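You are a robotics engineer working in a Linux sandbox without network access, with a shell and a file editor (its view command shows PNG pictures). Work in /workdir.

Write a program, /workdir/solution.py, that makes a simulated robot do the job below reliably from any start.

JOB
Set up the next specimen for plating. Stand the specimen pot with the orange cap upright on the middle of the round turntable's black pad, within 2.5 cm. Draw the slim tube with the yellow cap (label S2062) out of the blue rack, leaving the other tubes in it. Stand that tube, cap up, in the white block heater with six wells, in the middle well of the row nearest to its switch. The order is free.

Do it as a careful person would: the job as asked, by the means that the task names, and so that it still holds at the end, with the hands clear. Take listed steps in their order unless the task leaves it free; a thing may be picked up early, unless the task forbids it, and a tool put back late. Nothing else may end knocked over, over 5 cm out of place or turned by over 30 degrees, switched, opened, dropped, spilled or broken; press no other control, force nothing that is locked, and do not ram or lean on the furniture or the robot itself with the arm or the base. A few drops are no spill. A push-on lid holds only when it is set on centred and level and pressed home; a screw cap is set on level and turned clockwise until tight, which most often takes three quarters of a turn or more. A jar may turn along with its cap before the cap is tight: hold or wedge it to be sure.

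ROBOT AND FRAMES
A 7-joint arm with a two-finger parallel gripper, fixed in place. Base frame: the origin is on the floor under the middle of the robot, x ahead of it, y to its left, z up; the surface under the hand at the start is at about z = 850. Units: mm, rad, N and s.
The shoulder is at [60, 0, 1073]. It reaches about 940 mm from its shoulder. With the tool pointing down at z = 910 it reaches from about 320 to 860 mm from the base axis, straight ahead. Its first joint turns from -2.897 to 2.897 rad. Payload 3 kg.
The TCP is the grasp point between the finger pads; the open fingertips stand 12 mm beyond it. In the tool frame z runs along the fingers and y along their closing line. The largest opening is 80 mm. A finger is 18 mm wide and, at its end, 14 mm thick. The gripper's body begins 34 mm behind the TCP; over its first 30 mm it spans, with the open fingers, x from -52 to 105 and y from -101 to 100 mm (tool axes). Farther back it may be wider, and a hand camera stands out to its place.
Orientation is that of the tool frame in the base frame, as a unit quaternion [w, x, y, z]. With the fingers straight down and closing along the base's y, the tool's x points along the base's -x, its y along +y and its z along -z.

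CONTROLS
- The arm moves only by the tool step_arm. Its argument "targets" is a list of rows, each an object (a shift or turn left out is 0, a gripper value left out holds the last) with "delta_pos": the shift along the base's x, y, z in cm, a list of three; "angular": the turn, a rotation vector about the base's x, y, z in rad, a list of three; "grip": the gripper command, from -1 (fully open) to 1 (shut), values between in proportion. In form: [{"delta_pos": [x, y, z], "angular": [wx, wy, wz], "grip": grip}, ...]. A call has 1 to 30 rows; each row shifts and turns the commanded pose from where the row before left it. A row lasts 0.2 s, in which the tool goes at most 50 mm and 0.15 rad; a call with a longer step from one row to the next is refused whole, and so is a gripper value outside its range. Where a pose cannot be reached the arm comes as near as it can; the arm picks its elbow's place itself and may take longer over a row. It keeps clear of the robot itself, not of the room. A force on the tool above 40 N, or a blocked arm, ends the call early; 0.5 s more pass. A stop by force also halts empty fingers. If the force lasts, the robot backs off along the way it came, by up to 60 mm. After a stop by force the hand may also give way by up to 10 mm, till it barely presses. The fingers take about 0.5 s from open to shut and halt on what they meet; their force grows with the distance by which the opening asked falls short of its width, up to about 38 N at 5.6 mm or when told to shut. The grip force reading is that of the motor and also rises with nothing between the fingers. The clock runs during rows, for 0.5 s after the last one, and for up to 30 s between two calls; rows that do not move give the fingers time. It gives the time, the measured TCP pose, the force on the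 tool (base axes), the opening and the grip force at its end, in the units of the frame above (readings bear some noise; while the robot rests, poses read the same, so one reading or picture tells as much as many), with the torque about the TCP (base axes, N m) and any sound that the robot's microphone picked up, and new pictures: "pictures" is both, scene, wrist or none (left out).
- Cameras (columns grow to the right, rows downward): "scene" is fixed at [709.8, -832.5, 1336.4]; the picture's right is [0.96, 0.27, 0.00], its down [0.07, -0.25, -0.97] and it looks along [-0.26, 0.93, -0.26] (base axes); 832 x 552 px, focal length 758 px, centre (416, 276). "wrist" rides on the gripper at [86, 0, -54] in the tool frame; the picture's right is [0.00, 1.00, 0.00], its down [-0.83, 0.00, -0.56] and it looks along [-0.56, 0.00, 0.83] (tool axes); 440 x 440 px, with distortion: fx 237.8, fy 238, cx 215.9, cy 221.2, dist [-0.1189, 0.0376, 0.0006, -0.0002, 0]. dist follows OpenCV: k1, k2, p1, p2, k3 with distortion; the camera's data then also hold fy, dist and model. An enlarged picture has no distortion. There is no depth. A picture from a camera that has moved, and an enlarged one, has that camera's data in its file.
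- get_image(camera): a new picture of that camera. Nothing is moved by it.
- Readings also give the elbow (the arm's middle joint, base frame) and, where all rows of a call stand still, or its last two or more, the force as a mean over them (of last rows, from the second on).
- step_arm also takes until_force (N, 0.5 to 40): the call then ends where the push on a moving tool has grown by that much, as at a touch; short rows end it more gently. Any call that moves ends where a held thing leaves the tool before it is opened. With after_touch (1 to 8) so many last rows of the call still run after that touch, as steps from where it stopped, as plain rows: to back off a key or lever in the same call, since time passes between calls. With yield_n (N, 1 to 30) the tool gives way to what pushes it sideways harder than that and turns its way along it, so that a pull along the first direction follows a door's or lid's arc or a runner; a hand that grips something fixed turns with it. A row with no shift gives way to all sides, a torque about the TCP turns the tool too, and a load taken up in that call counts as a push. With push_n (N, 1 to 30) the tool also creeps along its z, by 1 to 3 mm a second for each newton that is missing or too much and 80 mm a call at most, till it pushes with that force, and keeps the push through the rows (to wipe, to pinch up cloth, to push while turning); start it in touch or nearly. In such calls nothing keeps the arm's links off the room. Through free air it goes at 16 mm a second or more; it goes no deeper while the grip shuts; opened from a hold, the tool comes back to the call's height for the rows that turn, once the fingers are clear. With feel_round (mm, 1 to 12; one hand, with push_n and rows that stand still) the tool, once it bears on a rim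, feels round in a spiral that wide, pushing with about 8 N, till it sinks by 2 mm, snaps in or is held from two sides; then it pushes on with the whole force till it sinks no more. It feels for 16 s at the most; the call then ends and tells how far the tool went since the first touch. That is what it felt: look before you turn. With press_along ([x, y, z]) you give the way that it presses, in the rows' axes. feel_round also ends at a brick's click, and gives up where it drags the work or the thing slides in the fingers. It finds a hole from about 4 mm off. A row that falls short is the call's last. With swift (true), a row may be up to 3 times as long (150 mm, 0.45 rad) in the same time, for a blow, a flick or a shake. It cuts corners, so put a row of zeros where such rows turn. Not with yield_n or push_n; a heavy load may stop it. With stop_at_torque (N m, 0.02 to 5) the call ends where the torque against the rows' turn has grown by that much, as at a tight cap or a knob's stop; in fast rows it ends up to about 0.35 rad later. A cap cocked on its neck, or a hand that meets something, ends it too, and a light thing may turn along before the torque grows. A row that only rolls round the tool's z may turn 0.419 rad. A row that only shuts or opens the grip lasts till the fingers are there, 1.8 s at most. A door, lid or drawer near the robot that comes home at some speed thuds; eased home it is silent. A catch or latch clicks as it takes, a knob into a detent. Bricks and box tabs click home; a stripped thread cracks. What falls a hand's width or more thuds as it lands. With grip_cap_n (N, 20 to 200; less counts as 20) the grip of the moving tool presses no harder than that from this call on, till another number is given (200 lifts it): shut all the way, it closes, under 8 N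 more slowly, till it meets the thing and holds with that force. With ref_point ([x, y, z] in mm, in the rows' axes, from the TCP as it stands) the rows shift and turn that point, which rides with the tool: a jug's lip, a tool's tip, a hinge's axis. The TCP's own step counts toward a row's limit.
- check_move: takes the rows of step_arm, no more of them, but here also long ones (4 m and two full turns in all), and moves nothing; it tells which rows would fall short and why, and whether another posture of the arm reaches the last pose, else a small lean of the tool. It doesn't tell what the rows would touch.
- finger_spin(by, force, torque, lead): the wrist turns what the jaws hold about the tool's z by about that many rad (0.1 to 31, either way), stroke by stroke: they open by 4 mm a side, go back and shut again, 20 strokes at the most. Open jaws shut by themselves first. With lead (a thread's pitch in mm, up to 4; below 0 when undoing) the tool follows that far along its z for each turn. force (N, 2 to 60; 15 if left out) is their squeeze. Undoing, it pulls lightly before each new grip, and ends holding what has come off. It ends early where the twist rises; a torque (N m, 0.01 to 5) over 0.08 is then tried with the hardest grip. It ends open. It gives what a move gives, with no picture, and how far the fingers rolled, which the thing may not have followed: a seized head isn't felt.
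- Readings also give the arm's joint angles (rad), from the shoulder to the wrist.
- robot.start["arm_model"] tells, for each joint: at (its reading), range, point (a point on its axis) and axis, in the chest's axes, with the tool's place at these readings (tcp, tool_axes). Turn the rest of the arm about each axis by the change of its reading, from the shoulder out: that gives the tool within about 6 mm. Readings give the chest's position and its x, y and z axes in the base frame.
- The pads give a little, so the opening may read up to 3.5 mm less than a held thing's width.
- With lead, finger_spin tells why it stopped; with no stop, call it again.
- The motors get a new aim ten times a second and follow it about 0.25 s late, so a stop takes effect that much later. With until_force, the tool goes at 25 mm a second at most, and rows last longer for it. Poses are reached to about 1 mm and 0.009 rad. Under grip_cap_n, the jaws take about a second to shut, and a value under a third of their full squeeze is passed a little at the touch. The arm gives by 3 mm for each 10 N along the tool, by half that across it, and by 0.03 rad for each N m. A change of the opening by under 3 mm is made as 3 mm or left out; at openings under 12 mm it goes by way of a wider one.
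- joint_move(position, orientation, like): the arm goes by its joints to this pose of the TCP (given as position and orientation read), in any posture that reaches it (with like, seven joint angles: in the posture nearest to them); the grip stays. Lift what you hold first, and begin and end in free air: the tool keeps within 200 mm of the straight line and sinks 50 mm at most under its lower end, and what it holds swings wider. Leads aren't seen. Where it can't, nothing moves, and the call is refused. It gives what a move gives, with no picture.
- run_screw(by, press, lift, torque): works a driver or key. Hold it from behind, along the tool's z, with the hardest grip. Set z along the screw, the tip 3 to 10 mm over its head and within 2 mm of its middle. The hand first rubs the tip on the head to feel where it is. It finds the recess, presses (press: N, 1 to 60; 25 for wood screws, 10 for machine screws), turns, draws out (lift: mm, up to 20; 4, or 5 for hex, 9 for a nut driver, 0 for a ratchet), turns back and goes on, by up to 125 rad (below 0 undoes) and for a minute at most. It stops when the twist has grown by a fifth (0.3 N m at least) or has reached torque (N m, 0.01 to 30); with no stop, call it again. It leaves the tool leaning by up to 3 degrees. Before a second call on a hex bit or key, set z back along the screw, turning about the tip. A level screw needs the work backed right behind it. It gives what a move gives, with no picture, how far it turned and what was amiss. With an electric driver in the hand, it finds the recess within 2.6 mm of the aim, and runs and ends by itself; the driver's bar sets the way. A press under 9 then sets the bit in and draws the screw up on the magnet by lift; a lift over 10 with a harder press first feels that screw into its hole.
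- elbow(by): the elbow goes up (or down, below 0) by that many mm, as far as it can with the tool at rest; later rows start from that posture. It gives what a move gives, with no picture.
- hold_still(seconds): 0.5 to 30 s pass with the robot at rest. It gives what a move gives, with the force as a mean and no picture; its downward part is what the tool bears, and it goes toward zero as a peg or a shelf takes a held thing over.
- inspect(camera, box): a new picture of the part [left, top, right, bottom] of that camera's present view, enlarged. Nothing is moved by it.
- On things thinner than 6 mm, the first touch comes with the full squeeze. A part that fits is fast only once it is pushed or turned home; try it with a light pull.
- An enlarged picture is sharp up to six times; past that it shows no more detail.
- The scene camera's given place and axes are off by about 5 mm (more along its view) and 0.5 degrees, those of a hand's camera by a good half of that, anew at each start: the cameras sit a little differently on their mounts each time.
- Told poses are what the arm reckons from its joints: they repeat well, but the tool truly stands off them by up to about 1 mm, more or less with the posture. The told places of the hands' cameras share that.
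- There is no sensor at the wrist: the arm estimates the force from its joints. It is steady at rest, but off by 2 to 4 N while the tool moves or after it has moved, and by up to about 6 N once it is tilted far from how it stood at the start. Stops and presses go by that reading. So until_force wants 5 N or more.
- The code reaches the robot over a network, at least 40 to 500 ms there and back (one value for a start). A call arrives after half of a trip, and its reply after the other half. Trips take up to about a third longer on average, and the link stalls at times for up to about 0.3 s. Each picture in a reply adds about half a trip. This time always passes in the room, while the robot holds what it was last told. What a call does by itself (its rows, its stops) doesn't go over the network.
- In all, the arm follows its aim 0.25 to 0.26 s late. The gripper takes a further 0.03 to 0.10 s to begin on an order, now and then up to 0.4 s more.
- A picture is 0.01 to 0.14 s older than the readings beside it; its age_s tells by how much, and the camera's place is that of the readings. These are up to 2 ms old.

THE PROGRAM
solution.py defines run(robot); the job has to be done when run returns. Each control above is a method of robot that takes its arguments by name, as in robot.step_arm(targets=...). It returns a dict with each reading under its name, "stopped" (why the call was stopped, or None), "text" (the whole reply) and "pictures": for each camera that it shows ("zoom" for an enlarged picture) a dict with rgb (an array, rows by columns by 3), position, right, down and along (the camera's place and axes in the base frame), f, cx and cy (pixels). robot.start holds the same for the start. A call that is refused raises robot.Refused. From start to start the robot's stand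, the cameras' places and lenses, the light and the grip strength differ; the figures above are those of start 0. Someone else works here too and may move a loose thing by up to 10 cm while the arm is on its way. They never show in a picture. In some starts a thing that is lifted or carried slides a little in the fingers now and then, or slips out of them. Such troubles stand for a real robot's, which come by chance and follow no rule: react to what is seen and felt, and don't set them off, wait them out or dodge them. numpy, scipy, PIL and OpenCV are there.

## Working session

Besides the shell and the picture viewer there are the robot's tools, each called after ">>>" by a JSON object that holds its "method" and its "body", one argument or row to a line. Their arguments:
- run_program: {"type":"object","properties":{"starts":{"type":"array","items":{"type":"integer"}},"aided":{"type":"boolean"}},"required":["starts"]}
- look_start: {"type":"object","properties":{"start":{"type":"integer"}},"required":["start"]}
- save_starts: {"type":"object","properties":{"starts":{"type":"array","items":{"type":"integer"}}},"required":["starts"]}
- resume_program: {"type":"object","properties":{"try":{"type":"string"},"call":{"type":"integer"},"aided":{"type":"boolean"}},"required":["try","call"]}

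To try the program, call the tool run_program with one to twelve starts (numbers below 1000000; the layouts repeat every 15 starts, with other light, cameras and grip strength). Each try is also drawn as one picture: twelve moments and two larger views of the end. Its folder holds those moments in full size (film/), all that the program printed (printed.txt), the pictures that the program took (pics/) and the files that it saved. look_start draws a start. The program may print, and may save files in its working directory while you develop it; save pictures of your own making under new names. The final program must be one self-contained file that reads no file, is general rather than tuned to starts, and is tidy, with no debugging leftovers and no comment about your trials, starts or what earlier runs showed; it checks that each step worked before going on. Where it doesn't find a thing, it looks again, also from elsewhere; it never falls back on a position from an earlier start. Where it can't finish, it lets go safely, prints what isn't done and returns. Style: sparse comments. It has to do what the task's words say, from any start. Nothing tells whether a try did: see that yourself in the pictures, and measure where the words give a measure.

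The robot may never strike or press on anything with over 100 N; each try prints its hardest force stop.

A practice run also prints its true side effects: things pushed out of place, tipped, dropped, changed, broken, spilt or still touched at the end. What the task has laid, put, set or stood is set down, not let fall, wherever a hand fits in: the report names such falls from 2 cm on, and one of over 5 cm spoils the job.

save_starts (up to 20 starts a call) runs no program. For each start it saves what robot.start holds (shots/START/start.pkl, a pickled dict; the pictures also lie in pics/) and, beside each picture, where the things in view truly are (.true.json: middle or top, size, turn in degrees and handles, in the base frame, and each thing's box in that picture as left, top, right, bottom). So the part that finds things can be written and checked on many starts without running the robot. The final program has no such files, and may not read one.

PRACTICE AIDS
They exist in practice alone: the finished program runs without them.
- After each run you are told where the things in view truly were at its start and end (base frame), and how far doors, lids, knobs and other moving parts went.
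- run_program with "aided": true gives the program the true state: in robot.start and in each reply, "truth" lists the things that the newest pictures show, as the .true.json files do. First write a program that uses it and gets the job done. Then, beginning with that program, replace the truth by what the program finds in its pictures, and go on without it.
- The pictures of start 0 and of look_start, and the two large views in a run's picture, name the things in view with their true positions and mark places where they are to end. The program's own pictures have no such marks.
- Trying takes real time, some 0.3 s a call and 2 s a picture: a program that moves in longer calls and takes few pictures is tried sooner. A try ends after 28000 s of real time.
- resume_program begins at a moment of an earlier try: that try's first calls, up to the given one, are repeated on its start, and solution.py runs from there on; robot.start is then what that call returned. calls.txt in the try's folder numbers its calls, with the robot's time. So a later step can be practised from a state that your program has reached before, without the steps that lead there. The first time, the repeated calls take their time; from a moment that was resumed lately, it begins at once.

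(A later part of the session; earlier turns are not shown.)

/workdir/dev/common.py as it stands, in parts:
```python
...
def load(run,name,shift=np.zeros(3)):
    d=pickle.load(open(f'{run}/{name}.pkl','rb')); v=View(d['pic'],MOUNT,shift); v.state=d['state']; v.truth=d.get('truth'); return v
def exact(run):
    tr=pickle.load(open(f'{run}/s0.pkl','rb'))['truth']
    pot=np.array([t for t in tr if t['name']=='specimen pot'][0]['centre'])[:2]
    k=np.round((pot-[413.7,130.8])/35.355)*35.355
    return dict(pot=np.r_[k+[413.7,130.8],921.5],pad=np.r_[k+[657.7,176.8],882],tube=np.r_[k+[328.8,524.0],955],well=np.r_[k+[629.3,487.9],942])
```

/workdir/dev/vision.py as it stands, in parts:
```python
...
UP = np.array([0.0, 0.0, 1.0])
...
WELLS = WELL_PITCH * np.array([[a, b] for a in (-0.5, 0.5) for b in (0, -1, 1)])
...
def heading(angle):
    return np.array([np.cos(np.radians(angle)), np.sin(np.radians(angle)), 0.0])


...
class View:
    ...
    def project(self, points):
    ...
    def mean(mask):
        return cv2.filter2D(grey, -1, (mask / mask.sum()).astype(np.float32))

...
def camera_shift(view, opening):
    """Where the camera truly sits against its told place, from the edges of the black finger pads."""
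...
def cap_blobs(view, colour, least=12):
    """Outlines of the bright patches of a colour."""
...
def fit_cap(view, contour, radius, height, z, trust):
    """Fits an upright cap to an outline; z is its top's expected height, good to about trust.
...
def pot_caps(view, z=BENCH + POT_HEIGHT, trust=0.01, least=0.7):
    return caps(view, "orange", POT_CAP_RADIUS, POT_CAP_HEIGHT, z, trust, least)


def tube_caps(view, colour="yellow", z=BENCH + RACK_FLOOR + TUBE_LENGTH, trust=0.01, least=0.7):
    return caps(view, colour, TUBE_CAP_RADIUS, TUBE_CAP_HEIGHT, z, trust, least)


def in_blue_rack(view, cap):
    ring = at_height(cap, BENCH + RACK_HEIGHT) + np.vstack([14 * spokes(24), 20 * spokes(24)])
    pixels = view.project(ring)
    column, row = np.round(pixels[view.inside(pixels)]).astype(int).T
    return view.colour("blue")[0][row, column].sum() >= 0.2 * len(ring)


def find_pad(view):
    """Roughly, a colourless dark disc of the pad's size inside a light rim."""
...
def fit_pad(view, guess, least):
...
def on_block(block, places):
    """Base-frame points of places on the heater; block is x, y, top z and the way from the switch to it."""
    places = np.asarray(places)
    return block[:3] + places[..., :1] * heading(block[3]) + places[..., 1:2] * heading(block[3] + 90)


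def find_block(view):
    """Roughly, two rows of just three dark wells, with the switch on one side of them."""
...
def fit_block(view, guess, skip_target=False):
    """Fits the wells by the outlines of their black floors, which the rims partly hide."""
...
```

```bash
cd /workdir; cat dev/base.py; cat dev/common.py; cat dev/t1.py; cat dev/mont.py; cat dev/e4.py
```

```text
import numpy as np, cv2, pickle
from scipy.spatial.transform import Rotation as Rot
np.set_printoptions(suppress=True, precision=2, linewidth=160)
SH=np.array([60.,0,1073])
def frame(az,tilt):
    a,t=np.radians([az,tilt])
    x=np.array([np.cos(t)*np.cos(a),np.cos(t)*np.sin(a),np.sin(t)])
    z=np.array([np.sin(t)*np.cos(a),np.sin(t)*np.sin(a),-np.cos(t)])
    return np.column_stack([x,np.cross(z,x),z])
def radial(p): return np.degrees(np.arctan2(p[1],p[0]-60))
class Arm:
    def __init__(s,robot):
        s.r=robot; s.last=robot.start; s.c=np.array(robot.start['position'],float); s.f=open('log.txt','w')
        R=s.R; s.az=np.degrees(np.arctan2(R[0,1],-R[1,1]))%360; s.tilt=0; s.az=180
    @property
    def p(s): return np.array(s.last['position'],float)
    @property
    def R(s):
        w,x,y,z=s.last['orientation']; return Rot.from_quat([x,y,z,w]).as_matrix()
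    def rows(s,p,az,tilt,step=35,turn=0.13):
        p0=s.c; R0=frame(s.az,s.tilt)
        n=int(max(1,np.ceil(np.linalg.norm(p-p0)/step),np.ceil(np.radians(np.hypot(az-s.az,tilt-s.tilt))/turn)))
        out=[]
        for i in range(1,n+1):
            R1=frame(s.az+(az-s.az)*i/n,s.tilt+(tilt-s.tilt)*i/n)
            out.append(dict(delta_pos=((p-p0)/n/10).tolist(),angular=Rot.from_matrix(R1@R0.T).as_rotvec().tolist())); R0=R1
        return out
    def go(s,p,az=None,tilt=None,step=35,**kw):
        az=s.az if az is None else az; tilt=s.tilt if tilt is None else tilt; p=np.array(p,float)
        rows=s.rows(p,az,tilt,step)
        for i in range(0,len(rows),30):
            s.last=s.r.step_arm(targets=rows[i:i+30],**kw)
            if s.last['stopped']: s.log('STOP',s.last['stopped']); break
        s.az,s.tilt=az,tilt; s.c=s.p if s.last['stopped'] else p
        s.log('go',p,round(az),round(tilt),'err',s.p-p,np.degrees(Rot.from_matrix(s.R@frame(az,tilt).T).as_rotvec()),'F',s.last['contact_force'],'q',s.last['joint angles'],'t',s.last['t'],'op',s.last['opening'])
    def log(s,*a): print(*a,file=s.f,flush=True)
    def grip(s,mm,**kw):
        s.last=s.r.step_arm(targets=[dict(grip=1-mm/40)]+[{}]*2,**kw)
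        s.log('grip',mm,s.last['opening'],s.last['finger_force'],s.last['contact_force'])
    def snap(s,name,cam='wrist',box=None):
        r=s.r.get_image(camera=cam) if box is None else s.r.inspect(camera=cam,box=[int(b) for b in box])
        pic=list(r['pictures'].values())[0]
        pickle.dump(dict(pic=pic,state={k:v for k,v in s.last.items() if k not in('pictures',)},truth=r.get('truth'),text=r['text']),open(f'{name}.pkl','wb'))
        return pic
def project(pic,P):
    d=np.array(P)-pic['position']; z=d@pic['along']; x=d@pic['right']/z; y=d@pic['down']/z
    if 'dist' in pic:
        k1,k2,p1,p2,k3=pic['dist']; r2=x*x+y*y; k=1+k1*r2+k2*r2*r2
        x,y=x*k+2*p1*x*y+p2*(r2+2*x*x),y*k+p1*(r2+2*y*y)+2*p2*x*y
    return np.array([pic['cx']+pic['f']*x,pic['cy']+pic.get('fy',pic['f'])*y])
def cam_tcp(c,az,tilt): return np.array(c,float)-frame(az,tilt)@np.array([86,0,-54.])
def truth(robot,name):
    for t in robot.start['truth'] if isinstance(robot.start['truth'],list) else robot.start['truth']['things']:
        if t['name']==name: return np.array(t.get('centre',t.get('top')),float)
import sys,pickle,glob,os,time; sys.path.insert(0,'/workdir/dev')
import vision as V
from vision import *
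np.set_printoptions(suppress=True, precision=2, linewidth=170)
t=np.radians(34.25)
MOUNT=(np.column_stack([[0,1,0],[-np.cos(t),0,-np.sin(t)],[-np.sin(t),0,np.cos(t)]]),np.array([86.3,0,-54.7]))
def load(run,name,shift=np.zeros(3)):
    d=pickle.load(open(f'{run}/{name}.pkl','rb')); v=View(d['pic'],MOUNT,shift); v.state=d['state']; v.truth=d.get('truth'); return v
def exact(run):
    tr=pickle.load(open(f'{run}/s0.pkl','rb'))['truth']
    pot=np.array([t for t in tr if t['name']=='specimen pot'][0]['centre'])[:2]
    k=np.round((pot-[413.7,130.8])/35.355)*35.355
    return dict(pot=np.r_[k+[413.7,130.8],921.5],pad=np.r_[k+[657.7,176.8],882],tube=np.r_[k+[328.8,524.0],955],well=np.r_[k+[629.3,487.9],942])
from common import *
for rub in (8,9,10):
  V.FINGER_RUBBER=rub; print(rub); D=[]
  for s in [0,3,4,5,6,7,8,9,10,11,12,13]:
    run=f'runs/005_start{s}'
    out=[]
    for n in ['f80','f0','t1z']:
        if os.path.exists(f'{run}/{n}.pkl'):
            v=load(run,n); out.append(camera_shift(v,v.state['opening']))
    if rub==9: print(s,out)
    if len(out)==3 and all(o is not None for o in out): D.append(out)
  print(np.mean(D,0))
import sys,pickle
from PIL import Image
def mont(files,out,cols=3,size=None):
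    ims=[]
    for f in files:
        im=Image.fromarray(pickle.load(open(f,'rb'))['pic']['rgb']) if f.endswith('.pkl') else Image.open(f).convert('RGB')
        if size: im=im.resize((size,int(size*im.height/im.width)),Image.LANCZOS)
        ims.append(im)
    w=max(i.width for i in ims);h=max(i.height for i in ims)
    M=Image.new('RGB',(w*cols,h*((len(ims)+cols-1)//cols)))
    for k,i in enumerate(ims): M.paste(i,(w*(k%cols),h*(k//cols)))
    M.save(out)
if __name__=='__main__':
    mont(sys.argv[4:],sys.argv[1],int(sys.argv[2]),int(sys.argv[3]) or None)
def now(a,name):
    r=a.r.hold_still(seconds=0.5)
    t=[t for t in r['truth'] if t['name']==name][0]; return np.array(t['centre']),t['tilt']
def run(robot):
    a=Arm(robot)
    pot=truth(robot,'specimen pot')
    a.go([pot[0],pot[1],1050],180+radial(pot),0)
    for z,mm,name in [(893,0,'body full'),(912,39,'cap light'),(918,0,'cap high')]:
      out=[]
      for k in range(5):
        pot,_=now(a,'specimen pot')
        if pot[2]>890: break
        a.go([pot[0],pot[1],960],180+radial(pot)+k*7); a.go([pot[0],pot[1],z],step=20); a.grip(mm)
        o=(a.last['opening'],a.last['finger_force'])
        a.go([pot[0],pot[1],z+30]); p1,t=now(a,'specimen pot'); a.go([pot[0],pot[1],z-8],until_force=6); a.grip(80)
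        p2,t2=now(a,'specimen pot'); out.append((o,int(p1[2]-pot[2]),t,round(float(np.linalg.norm(p2-pot)))))
        a.go([pot[0],pot[1],960])
      print(name,out)
```

```bash
cd /workdir; cat > dev/t2.py <<'E'
from common import *
for s in [0,3,4,5,6,7,8,9,10,11,12,13]:
    run=f'runs/005_start{s}'; ex=exact(run)
    f=load(run,'f80'); sh=camera_shift(f,f.state['opening'])
    print('start',s,'shift',sh)
    sh=np.zeros(3) if sh is None else sh
    for n in ['s0','s1','h0','d0','p0','t0']:
        if not os.path.exists(f'{run}/{n}.pkl'): continue
        v=load(run,n,sh); t0=time.time()
        pots=[p-ex['pot'] for p in pot_caps(v)]
        tubes=[(p-ex['tube'],in_blue_rack(v,p)) for p in tube_caps(v)]
        t1=time.time()
        pad=find_pad(v); t2=time.time()
        b=find_block(v); t3=time.time()
        fb=None if b is None else fit_block(v,b); t4=time.time()
        print('  ',n,'eye',v.eye.round(),'pot',pots,'tube',tubes,'pad',None if pad is None else pad-ex['pad'],'blk',None if b is None else (on_block(b,WELLS[0])-ex['well'],b[3]),'fit',None if fb is None else (on_block(fb,WELLS[0])-ex['well'],round(fb[3],1)), np.diff([t0,t1,t2,t3,t4]).round(1))
E
cd /workdir && python3 dev/t2.py 2>&1 | sed 's/array//g; s/np.True_/T/g; s/np.False_/F/g; s/np.float64//g; s/  */ /g' | cut -c1-260
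```

```text
start 0 shift [-2.87 -1.52 4.88]
 s0 eye [ 547. 179. 1290.] pot [([ 4.41, 1.47, -0. ])] tube [] pad [2.29 0.87 0. ] blk (([ 0.59, -2.42, 0. ]), (45.0)) fit None [0.1 0.1 1.4 0. ]
 s1 eye [ 414. 424. 1292.] pot [] tube [(([ 2.14, 2.56, -0. ]), T)] pad [-0.51 3.19 0. ] blk (([1.76, 1.11, 0. ]), (45.0)) fit None [0. 0.1 1.4 0. ]
 h0 eye [ 639. 498. 1150.] pot [] tube [] pad None blk (([2.04, 1.08, 0. ]), (45.0)) fit (([ 2.51, 1.66, -3.78]), (44.7)) [0. 0.1 0.5 0.1]
 d0 eye [ 515. 112. 1303.] pot [] tube [] pad [ 1.82 -2.08 0. ] blk (([ 4.08, -3.65, 0. ]), (45.0)) fit None [0.1 0.1 1.5 0. ]
 p0 eye [ 371. 87. 1223.] pot [([ 2.34, -0.94, -0. ])] tube [] pad [ 0.42 -2.57 0. ] blk None fit None [0.1 0.1 0.9 0. ]
 t0 eye [ 400. 520. 1167.] pot [] tube [(([ 3.63, 0.99, -0. ]), T)] pad None blk (([-43.21, -3.71, 0. ]), (150.0)) fit None [0. 0.1 0.6 0. ]
start 3 shift [ 2.23 2.63 -3.35]
 s0 eye [ 547. 176. 1300.] pot [([ 1.65, 0.82, -0. ])] tube [] pad [-0.97 0.62 0. ] blk (([ 0.2 , -3.29, 0. ]), (48.0)) fit None [0. 0.2 1.8 0.1]
 s1 eye [ 416. 421. 1303.] pot [] tube [(([-0.54, 1.11, -0. ]), T)] pad [-1.96 3.13 0. ] blk (([-2.72, -0.48, 0. ]), (45.0)) fit None [0.1 0.1 1.6 0. ]
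 h0 eye [ 677. 529. 1159.] pot [] tube [] pad None blk (([0.95, 1.17, 0. ]), (45.0)) fit (([ 0.15, 1.06, -3.55]), (45.0)) [0. 0.1 0.5 0.1]
 d0 eye [ 505. 155. 1188.] pot [] tube [] pad [-1.94 -1.65 0. ] blk None fit None [0.1 0.1 0.8 0. ]
 p0 eye [ 367. 135. 1108.] pot [] tube [] pad [-5.6 -1.89 0. ] blk None fit None [0.1 0. 0.3 0. ]
 t0 eye [ 387. 556. 1180.] pot [] tube [(([ 1.12, -0.32, -0. ]), T)] pad None blk (([-48.6 , -6.79, 0. ]), (144.0)) fit None [0. 0.1 0.7 0. ]
start 4 shift [ 1.19 -0.77 3.12]
 s0 eye [ 550. 179. 1293.] pot [([ 2.78, 1.71, -0. ])] tube [] pad [0.94 1.15 0. ] blk (([ 42.72, -52.4 , 0. ]), (30.0)) fit None [0.1 0.1 1.8 0. ]
 s1 eye [ 416. 426. 1295.] pot [] tube [(([ 1.65, 1.58, -0. ]), T)] pad [-2.01 3.47 0. ] blk (([-2.07, 3.06, 0. ]), (42.0)) fit None [0.1 0.1 1.4 0. ]
 h0 eye [ 676. 606. 1152.] pot [] tube [] pad None blk (([0.68, 2.25, 0. ]), (42.0)) fit (([ 1.05, 1.8 , -3.93]), (44.7)) [0. 0.1 0.5 0.1]
 d0 eye [ 509. 203. 1183.] pot [([ 1.84, -0.01, -0. ])] tube [] pad [-0.69 -1.54 0. ] blk None fit None [0.1 0.1 0.7 0. ]
 p0 eye [ 374. 190. 1102.] pot [([ 0.09, -0.75, -0. ])] tube [] pad [-3.82 -2.21 0. ] blk None fit None [0.1 0. 0.3 0. ]
 t0 eye [ 392. 631. 1172.] pot [] tube [(([ 2. , 0.48, -0. ]), T)] pad None blk None fit None [0.1 0.1 0.6 0. ]
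start 5 shift [1.06 2.89 5.02]
 s0 eye [ 551. 174. 1291.] pot [([ 4.86, 1.76, -0. ])] tube [] pad [2.72 0.67 0. ] blk (([ 3.89, -1.65, 0. ]), (42.0)) fit None [0.1 0.1 1.4 0. ]
 s1 eye [ 419. 423. 1293.] pot [] tube [(([ 1.88, 1.95, -0. ]), T)] pad [0.5 3.99 0. ] blk (([0.13, 1.04, 0. ]), (45.0)) fit None [0.1 0.1 1.3 0. ]
 h0 eye [ 608. 532. 1151.] pot [] tube [] pad None blk (([2.71, 2.06, 0. ]), (45.0)) fit (([ 2.59, 1.47, -3.99]), (44.8)) [0.1 0. 0.5 0.1]
 d0 eye [ 445. 152. 1180.] pot [] tube [] pad [-1.19 0.24 0. ] blk None fit None [0.1 0.1 0.6 0. ]
 p0 eye [ 298. 128. 1099.] pot [([-0.62, -0.5 , -0. ])] tube [] pad None blk None fit None [0.1 0.1 0.3 0. ]
 t0 eye [ 320. 554. 1171.] pot [] tube [(([ 2.37, 0.27, -0. ]), T)] pad None blk None fit None [0.1 0.1 0.6 0. ]
start 6 shift [1.34 0.96 2.49]
 s0 eye [ 551. 177. 1294.] pot [] tube [] pad [-0.1 2.42 0. ] blk (([3.46, 1.42, 0. ]), (45.0)) fit None [0. 0.1 1.4 0. ]
 s1 eye [ 419. 424. 1297.] pot [] tube [(([ 1. , 2.53, -0. ]), T)] pad [-4.06 5.37 0. ] blk (([-2.69, 0.37, 0. ]), (45.0)) fit None [0. 0.1 1.4 0. ]
 h0 eye [ 716. 497. 1153.] pot [] tube [] pad None blk (([1.39, 2.68, 0. ]), (45.0)) fit (([ 1.25, 2.84, -5.24]), (44.9)) [0. 0.1 0.5 0.1]
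 d0 eye [ 533. 130. 1183.] pot [([ 1.79, 1.46, -0. ])] tube [] pad [-0.15 -0.77 0. ] blk None fit None [0. 0. 0.7 0. ]
 p0 eye [ 399. 106. 1102.] pot [([ 0.11, 0.02, -0. ])] tube [] pad None blk None fit None [0. 0.1 0.3 0. ]
 t0 eye [ 426. 523. 1173.] pot [] tube [(([ 2.34, 1.44, -0. ]), T)] pad None blk (([-48.88, -5.13, 0. ]), (144.0)) fit None [0. 0.1 0.6 0. ]
start 7 shift [ 2.15 -3.27 1.77]
 s0 eye [ 547. 180. 1296.] pot [([ 3.05, 1.26, -0. ])] tube [] pad [0.89 1.5 0. ] blk (([-1.58, -3.66, 0. ]), (45.0)) fit None [0.1 0.1 1.4 0. ]
 s1 eye [ 414. 425. 1298.] pot [] tube [(([ 0.77, 0.97, -0. ]), T)] pad [0.21 3.97 0. ] blk (([-0.72, 1.93, 0. ]), (45.0)) fit None [0.1 0.1 1.4 0. ]
 h0 eye [ 638. 500. 1155.] pot [] tube [] pad None blk (([2.32, 1.55, 0. ]), (45.0)) fit (([ 1.19, 1.03, -3. ]), (45.2)) [0. 0.1 0.5 0.1]
 d0 eye [ 475. 121. 1184.] pot [] tube [] pad [-1.89 -1.74 0. ] blk None fit None [0.1 0.1 0.7 0. ]
 p0 eye [ 332. 97. 1104.] pot [([-1.72, -1.76, -0. ])] tube [] pad [-3.62 -1.32 0. ] blk None fit None [0. 0.1 0.3 0. ]
 t0 eye [ 354. 527. 1175.] pot [] tube [(([ 1.94, -0.01, -0. ]), T)] pad None blk (([-47. , -5.74, 0. ]), (144.0)) fit None [0. 0.1 0.6 0. ]
start 8 shift [-4.65 0.54 5.83]
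 s0 eye [ 545. 175. 1288.] pot [([ 1.49, -0.55, 0. ])] tube [] pad [-0.91 -0.33 0. ] blk None fit None [0.1 0.1 1.4 0. ]
 s1 eye [ 414. 421. 1290.] pot [] tube [(([ 0.26, -0.34, -0. ]), T)] pad [-0.88 2.4 0. ] blk (([-1.4 , -0.22, 0. ]), (45.0)) fit None [0.1 0.1 1.4 0. ]
 h0 eye [ 709. 637. 1147.] pot [] tube [] pad None blk (([0.84, 1.78, 0. ]), (45.0)) fit (([ 1.27, 0.73, -5.74]), (45.2)) [0. 0.1 0.5 0.1]
 d0 eye [ 545. 236. 1179.] pot [([ 1.74, -2.15, -0. ])] tube [] pad [-0.99 -2.34 0. ] blk None fit None [0.1 0.1 0.6 0. ]
 p0 eye [ 415. 228. 1099.] pot [([-0.33, -1.57, -0. ])] tube [] pad [-4.19 -1.63 0. ] blk None fit None [0. 0. 0.3 0. ]
 t0 eye [ 422. 663. 1167.] pot [] tube [(([ 1.77, -0.57, -0. ]), T)] pad None blk None fit None [0. 0.1 0.6 0. ]
start 9 shift None
 s0 eye [ 546. 177. 1295.] pot [([-0.45, 0.76, -0. ])] tube [] pad [-2.19 2.07 0. ] blk (([ 16.53, -20.89, 0. ]), (36.0)) fit None [0.1 0.1 1.6 0. ]
 s1 eye [ 414. 422. 1298.] pot [] tube [(([-1.26, 0.03, -0. ]), T)] pad [-2.74 3.29 0. ] blk (([-2.29, 1.61, 0. ]), (45.0)) fit None [0.1 0.1 1.4 0. ]
start 10 shift [ 3. -0.96 -0.14]
 s0 eye [ 547. 179. 1296.] pot [([-0.1 , 3.68, -0. ])] tube [] pad [-2.99 3.05 0. ] blk (([-3.53, 0.75, 0. ]), (48.0)) fit None [0.1 0.1 1.4 0. ]
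 s1 eye [ 414. 426. 1298.] pot [] tube [(([-2.87, 1.77, -0. ]), T)] pad [-4.85 5.47 0. ] blk (([-4.6 , 1.01, 0. ]), (45.0)) fit None [0.1 0.1 1.4 0. ]
 h0 eye [ 674. 534. 1155.] pot [] tube [] pad None blk (([-1.06, 2.23, 0. ]), (45.0)) fit (([-1.15, 2.11, -3.91]), (45.1)) [0. 0. 0.4 0.1]
 d0 eye [ 505. 151. 1185.] pot [] tube [] pad [-1.34 -1.95 0. ] blk None fit None [0.1 0. 0.6 0. ]
 p0 eye [ 367. 130. 1106.] pot [] tube [] pad [-2.13 -0.4 0. ] blk None fit None [0. 0.1 0.3 0. ]
 t0 eye [ 388. 561. 1175.] pot [] tube [(([ 0.18, 1.2 , -0. ]), T)] pad None blk (([-48.99, -3.72, 0. ]), (144.0)) fit None [0. 0.1 0.6 0. ]
start 11 shift [-0.09 -4.31 3.48]
 s0 eye [ 546. 182. 1291.] pot [([ 3.78, 0.65, -0. ])] tube [] pad [1.86 0.24 0. ] blk (([ 44.01, -52.98, 0. ]), (30.0)) fit None [0.1 0.1 1.4 0. ]
 s1 eye [ 411. 427. 1294.] pot [] tube [(([ 2.86, 1.16, -0. ]), T)] pad [0.99 2.53 0. ] blk (([1. , 2.17, 0. ]), (42.0)) fit None [0.1 0.1 1.4 0. ]
 h0 eye [ 671. 608. 1151.] pot [] tube [] pad None blk (([2.17, 3.23, 0. ]), (45.0)) fit (([ 1.71, 2.1 , -3.37]), (44.9)) [0. 0.1 0.5 0.1]
 d0 eye [ 511. 201. 1181.] pot [([ 0.4 , 0.66, -0. ])] tube [] pad [-2.38 -0.01 0. ] blk None fit None [0.1 0.1 0.7 0. ]
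 p0 eye [ 376. 189. 1102.] pot [] tube [] pad [-5.83 -0.9 0. ] blk None fit None [0.1 0. 0.3 0. ]
 t0 eye [ 388. 634. 1172.] pot [] tube [(([ 2.11, 0.58, -0. ]), T)] pad None blk None fit None [0.1 0.1 0.6 0. ]
start 12 shift [-2.97 1.12 5.47]
 s0 eye [ 547. 175. 1288.] pot [] tube [] pad [ 0.84 -0.25 0. ] blk (([ 1.79, -4.21, 0. ]), (42.0)) fit None [0.1 0.1 1.5 0. ]
 s1 eye [ 415. 422. 1291.] pot [] tube [(([ 0.55, 2.09, -0. ]), T)] pad [-1.89 1.56 0. ] blk (([ 0.03, -1.19, 0. ]), (42.0)) fit None [0. 0.1 1.4 0. ]
 h0 eye [ 604. 531. 1147.] pot [] tube [] pad None blk (([0.12, 0.62, 0. ]), (45.0)) fit (([ 1.21, 0.55, -5.22]), (44.6)) [0. 0.1 0.5 0.1]
 d0 eye [ 451. 151. 1179.] pot [] tube [] pad [-0.88 -2.11 0. ] blk None fit None [0.1 0.1 0.6 0. ]
 p0 eye [ 303. 128. 1099.] pot [([-0.64, -1.44, -0. ])] tube [] pad None blk None fit None [0.1 0. 0.3 0. ]
 t0 eye [ 315. 556. 1167.] pot [] tube [(([ 1.72, -0.22, -0. ]), T)] pad None blk None fit None [0. 0.1 0.5 0. ]
start 13 shift [-2.49 -0.78 8.5 ]
 s0 eye [ 549. 180. 1286.] pot [([ 2.14, 3.28, -0. ])] tube [] pad [0.16 1.51 0. ] blk (([2.91, 1.51, 0. ]), (45.0)) fit None [0. 0.1 1.4 0. ]
 s1 eye [ 416. 426. 1289.] pot [] tube [(([ 0.63, 2.35, -0. ]), T)] pad None blk (([-1.14, 1.19, 0. ]), (45.0)) fit None [0.1 0.2 1.3 0. ]
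 h0 eye [ 712. 499. 1146.] pot [] tube [] pad None blk (([0.66, 2.72, 0. ]), (42.0)) fit (([ 0.71, 1.74, -1.72]), (44.8)) [0. 0.1 0.4 0.1]
 d0 eye [ 487. 130. 1242.] pot [([ 0.37, -0.61, 0. ])] tube [] pad [-2.13 -2.97 0. ] blk (([-2.83, -7.28, 0. ]), (48.0)) fit None [0.1 0.1 1.2 0. ]
 p0 eye [ 352. 107. 1162.] pot [([-1.88, -1.69, -0. ])] tube [] pad None blk None fit None [0. 0. 0.5 0. ]
 t0 eye [ 515. 517. 1160.] pot [] tube [(([ 2.34, 1.28, -0. ]), T)] pad None blk (([-1.57, 0.93, 0. ]), (45.0)) fit None [0. 0.1 0.6 0. ]
```

```bash
cd /workdir; python3 dev/mont.py v/a.png 4 0 runs/005_start4/{s0,s1,h0,h0z,t0,t1,t1z,w0,w1z,d0,p0,f80}.pkl
```

```text
(no output)
```

View /workdir/v/a.png

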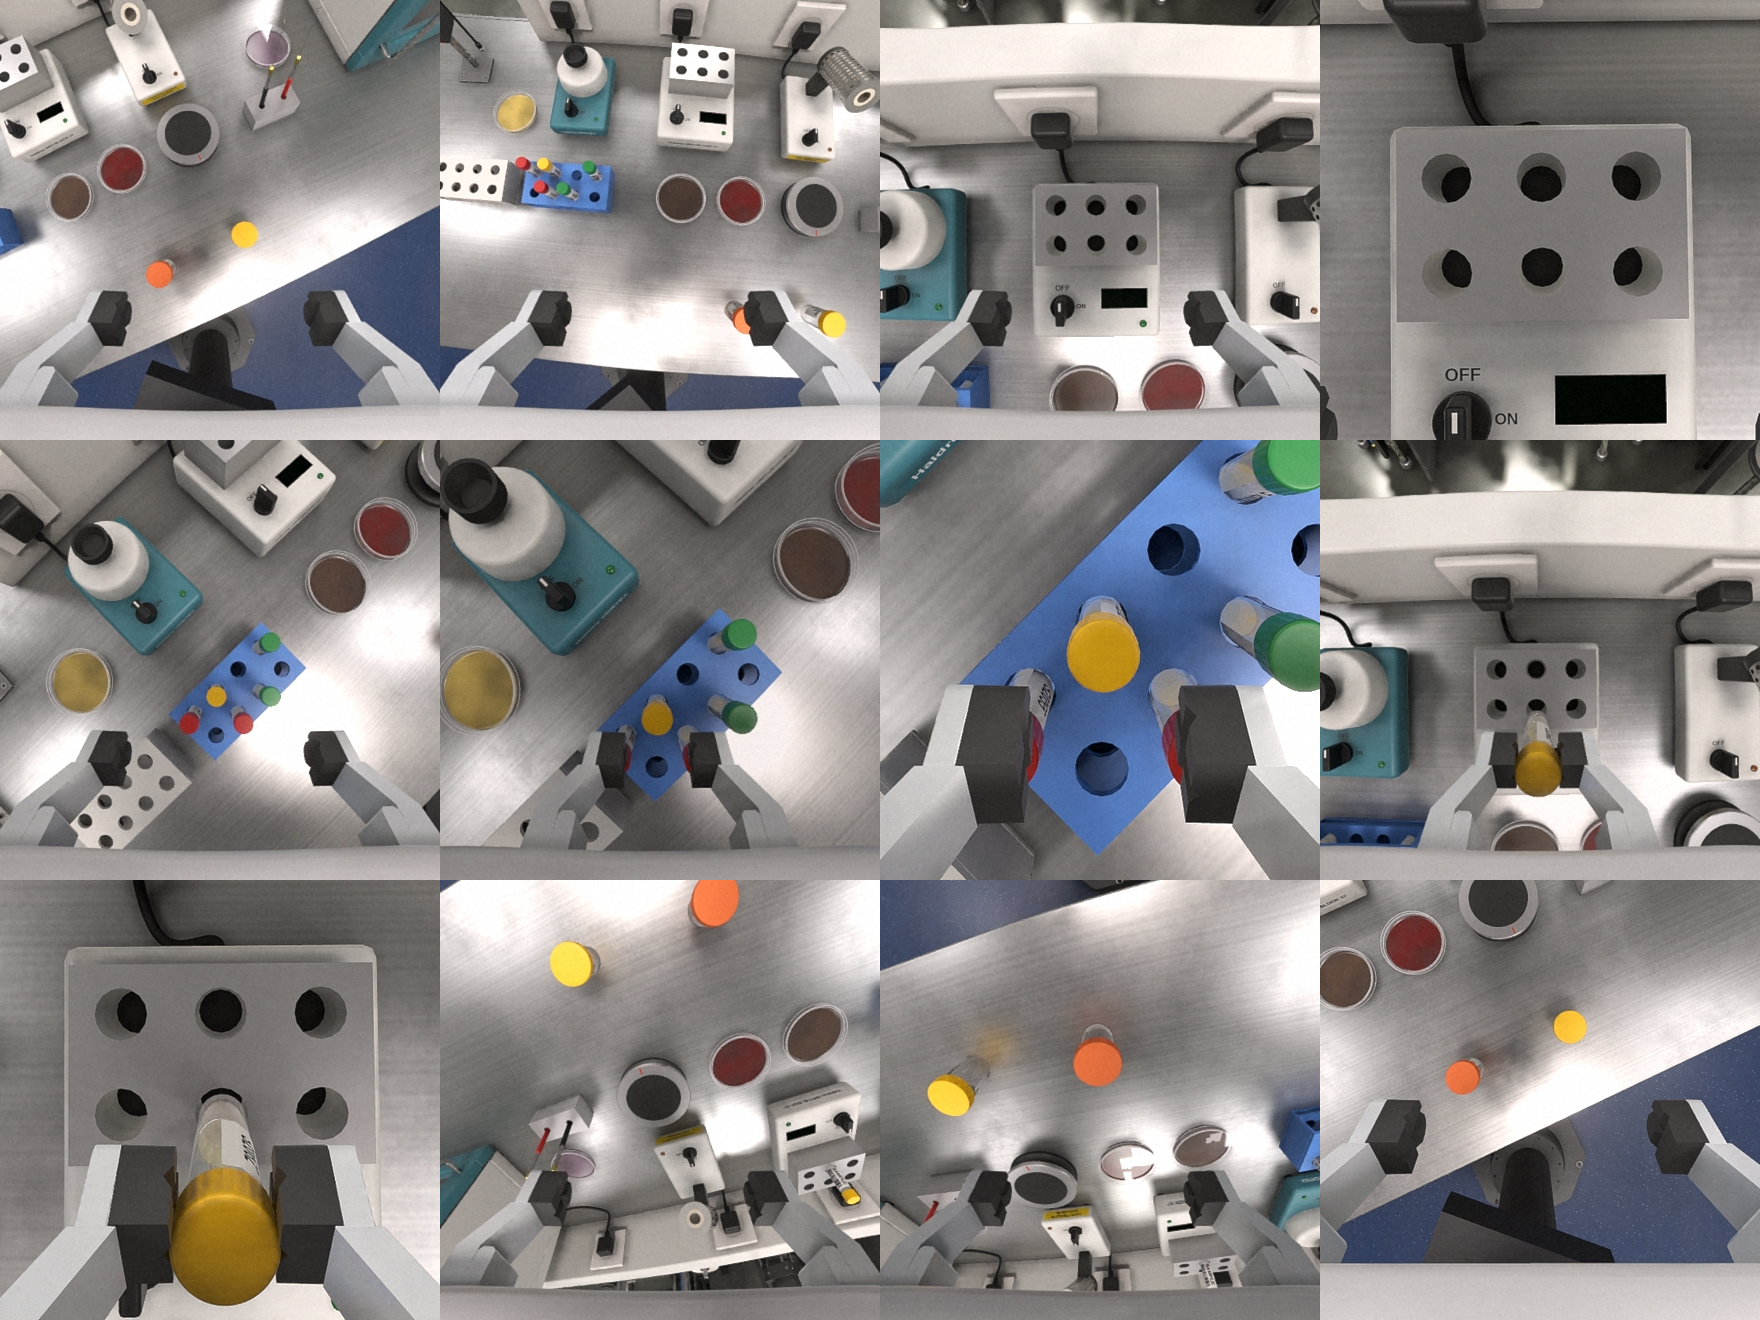

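```bash
cd /workdir; cat > dev/t3.py <<'E'
from common import *
from scipy.optimize import least_squares
import copy
res={}
for s in [3,4,5,6,7,8,10,11,12,0,13]:
    run=f'runs/005_start{s}'; ex=exact(run)
    f=load(run,'f80'); sh=camera_shift(f,f.state['opening'])
    obs=[]  # (view name, true point, pixel)
    names=['h0','h0z','w0','w0z','w1z'] if s not in(0,13) else ['h0','h0z']
    for n in names:
        v=load(run,n,sh)
        g=np.r_[ex['well'][:2]+18*heading(45)[:2]+1,939,45]
        b=fit_block(v,g,skip_target=n[0]=='w')
        if b is None: print('no',s,n); continue
        tb=np.r_[ex['well']+18*heading(45),45]
        for dz in (0,-42):
            for P,Q in zip(on_block(tb,WELLS),on_block(b,WELLS)):
                obs.append((v,P+dz*UP,v.project(Q+dz*UP)))
    for n in ['s1','t0','t1','t1z'] if s not in(0,13) else ['s1']:
        v=load(run,n,sh)
        for c in tube_caps(v):
            for k in range(4): obs.append((v,ex['tube'],v.project(c)))
    for n in ['s0','s1','f80']:
        v=load(run,n,sh)
        for c in pot_caps(v):
            for k in range(4): obs.append((v,ex['pot'],v.project(c)))
        c=fit_pad(v,ex['pad'],0.7)
        if c is not None:
            for k in range(4): obs.append((v,ex['pad'],v.project(c)))
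    def r(x):
        out=[]
        for v,P,px in obs:
            w=copy.copy(v); w.eye=v.eye+v.tool@x[:3]; w.axes=v.tool@Rotation.from_rotvec(np.radians(x[3:])).as_matrix()@v.tool.T@v.axes
            out.append((w.project(P)-px)/v.lens[0,0]*np.linalg.norm(P-v.eye))
        return np.ravel(out)
    o=least_squares(r,np.zeros(6),loss='soft_l1',f_scale=.4)
    res[s]=(sh,o.x)
    print(s,'finger',sh,'extra',o.x,'rms',np.sqrt(np.mean(o.fun**2)).round(2))
print(np.mean([v[1] for v in res.values()],0),np.std([v[1] for v in res.values()],0))
print('true shift mean',np.mean([v[1][:3]+v[0] for v in res.values()],0))
pickle.dump(res,open('dev/cal.pkl','wb'))
E
python3 dev/t3.py
```

```text
3 finger [ 2.23  2.63 -3.35] extra [ 1.41 -0.14 -3.06 -0.12 -0.    0.01] rms 0.34
4 finger [ 1.19 -0.77  3.12] extra [ 0.6  -0.4  -3.31 -0.09 -0.13 -0.24] rms 0.18
5 finger [1.06 2.89 5.02] extra [ 0.29 -1.68 -3.01 -0.09 -0.25 -0.21] rms 0.45
6 finger [1.34 0.96 2.49] extra [ 0.17  0.09 -4.22 -0.11  0.   -0.26] rms 0.26
7 finger [ 2.15 -3.27  1.77] extra [ 0.84 -0.46 -2.63 -0.17 -0.12  0.07] rms 0.23
8 finger [-4.65  0.54  5.83] extra [ 0.64 -1.01 -3.05 -0.19  0.02  0.07] rms 0.28
10 finger [ 3.   -0.96 -0.14] extra [ 1.5   0.5  -2.43 -0.4   0.03 -0.12] rms 0.44
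11 finger [-0.09 -4.31  3.48] extra [ 0.69  0.48 -2.74  0.13 -0.29 -0.01] rms 0.24
12 finger [-2.97  1.12  5.47] extra [ 0.82 -1.09 -2.96  0.06  0.02 -0.3 ] rms 0.48
0 finger [-2.87 -1.52  4.88] extra [-0.77 -1.32 -3.03 -0.03 -0.09 -0.25] rms 0.39
13 finger [-2.49 -0.78  8.5 ] extra [ 0.95 -0.61 -2.55 -0.11 -0.2  -0.46] rms 0.2
[ 0.65 -0.51 -3.   -0.1  -0.09 -0.15] [0.59 0.68 0.46 0.13 0.11 0.16]
true shift mean [ 0.46 -0.83  0.37]
```

```bash
cd /workdir; sed -i 's/^FINGER_HALF_WIDTH, FINGER_TIP, FINGER_RUBBER = .*/FINGER_HALF_WIDTH, FINGER_TIP, FINGER_RUBBER = 9.6, 9.0, 9.0/' dev/vision.py; python3 dev/t1.py | tail -22; cat > dev/t4.py <<'E'
from common import *
ims=[]
for s,n in [(3,'p0'),(10,'p0'),(11,'p0'),(6,'s0'),(12,'s0'),(3,'d0'),(4,'p0'),(5,'p0')]:
    run=f'runs/005_start{s}'; ex=exact(run)
    f=load(run,'f80'); sh=camera_shift(f,f.state['opening'])
    v=load(run,n,sh); im=v.rgb.copy()
    for c in cap_blobs(v,'orange'):
        x,sh_=fit_cap(v,c,21,13,921.5,0.01)
        print(s,n,None if x is None else x-ex['pot'],sh_)
        for p in c.astype(int): im[p[1],p[0]]=(0,0,255)
    p=v.project(ex['pot']).astype(int); p=np.clip(p,55,385)
    ims.append(cv2.resize(im[p[1]-55:p[1]+55,p[0]-55:p[0]+55],None,fx=4,fy=4,interpolation=cv2.INTER_NEAREST))
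cv2.imwrite('v/a.png',np.vstack([np.hstack(ims[:4]),np.hstack(ims[4:])])[...,::-1])
E
python3 dev/t4.py
```

```text
 [-1.86 -0.37  2.37]
 [-2.83 -0.16  3.2 ]]
9
0 [array([-2.06, -1.52,  1.86]), array([ 4.93, -1.73, -3.81]), array([-2.71, -1.57,  2.55])]
3 [array([ 2.97,  2.62, -6.4 ]), array([  9.99,   2.78, -12.32]), array([ 2.68,  2.52, -5.81])]
4 [array([ 2.01, -0.78,  0.08]), array([ 9.09, -0.94, -5.79]), array([ 1.17, -0.84,  0.63])]
5 [array([1.4 , 2.88, 2.09]), array([ 9.02,  3.19, -3.73]), array([0.84, 2.89, 2.74])]
6 [array([ 1.66,  0.96, -0.48]), array([ 9.11,  0.85, -6.26]), array([ 1.61,  0.82, -0.2 ])]
7 [array([ 2.25, -3.26, -1.05]), array([ 9.35, -3.61, -6.77]), array([ 1.49, -3.3 , -0.31])]
8 [array([-3.96,  0.58,  2.73]), array([ 2.55,  0.58, -2.47]), array([-4.73,  0.53,  3.51])]
9 [None, None]
10 [array([ 3.89, -0.94, -3.24]), array([11.09, -1.1 , -8.89]), array([ 3.37, -1.02, -2.46])]
11 [array([ 0.5 , -4.31,  0.5 ]), array([ 7.28, -4.67, -4.91]), array([-0.2 , -4.26,  1.24])]
12 [array([-2.66,  1.13,  2.56]), array([ 4.53,  1.17, -3.03]), array([-2.59,  1.06,  2.86])]
13 [array([-1.71, -0.76,  5.5 ]), array([ 5.05, -1.06,  0.13]), None]
[[ 0.6  -0.26 -0.13]
 [ 7.69 -0.35 -5.8 ]
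 [ 0.09 -0.32  0.47]]
10
[[ 1.69 -0.01 -0.75]
 [ 7.85 -1.16 -5.53]
 [ 2.82 -0.13 -1.47]]
3 p0 [-1.11 -1.34 -0.  ] 0.7720588235294118
10 p0 [-0.8  -0.69 -0.  ] 0.9259259259259259
11 p0 [-0.51  0.15 -0.  ] 0.9420289855072463
6 s0 [ 1.55  2.27 -0.  ] 0.7246376811594203
12 s0 [ 0.76  1.47 -0.  ] 0.6575342465753424
3 d0 [-0.01 -1.14 -0.  ] 0.5833333333333334
4 p0 [ 0.07 -0.81 -0.  ] 0.9856115107913669
5 p0 [ 0.57  0.02 -0.  ] 1.0
```

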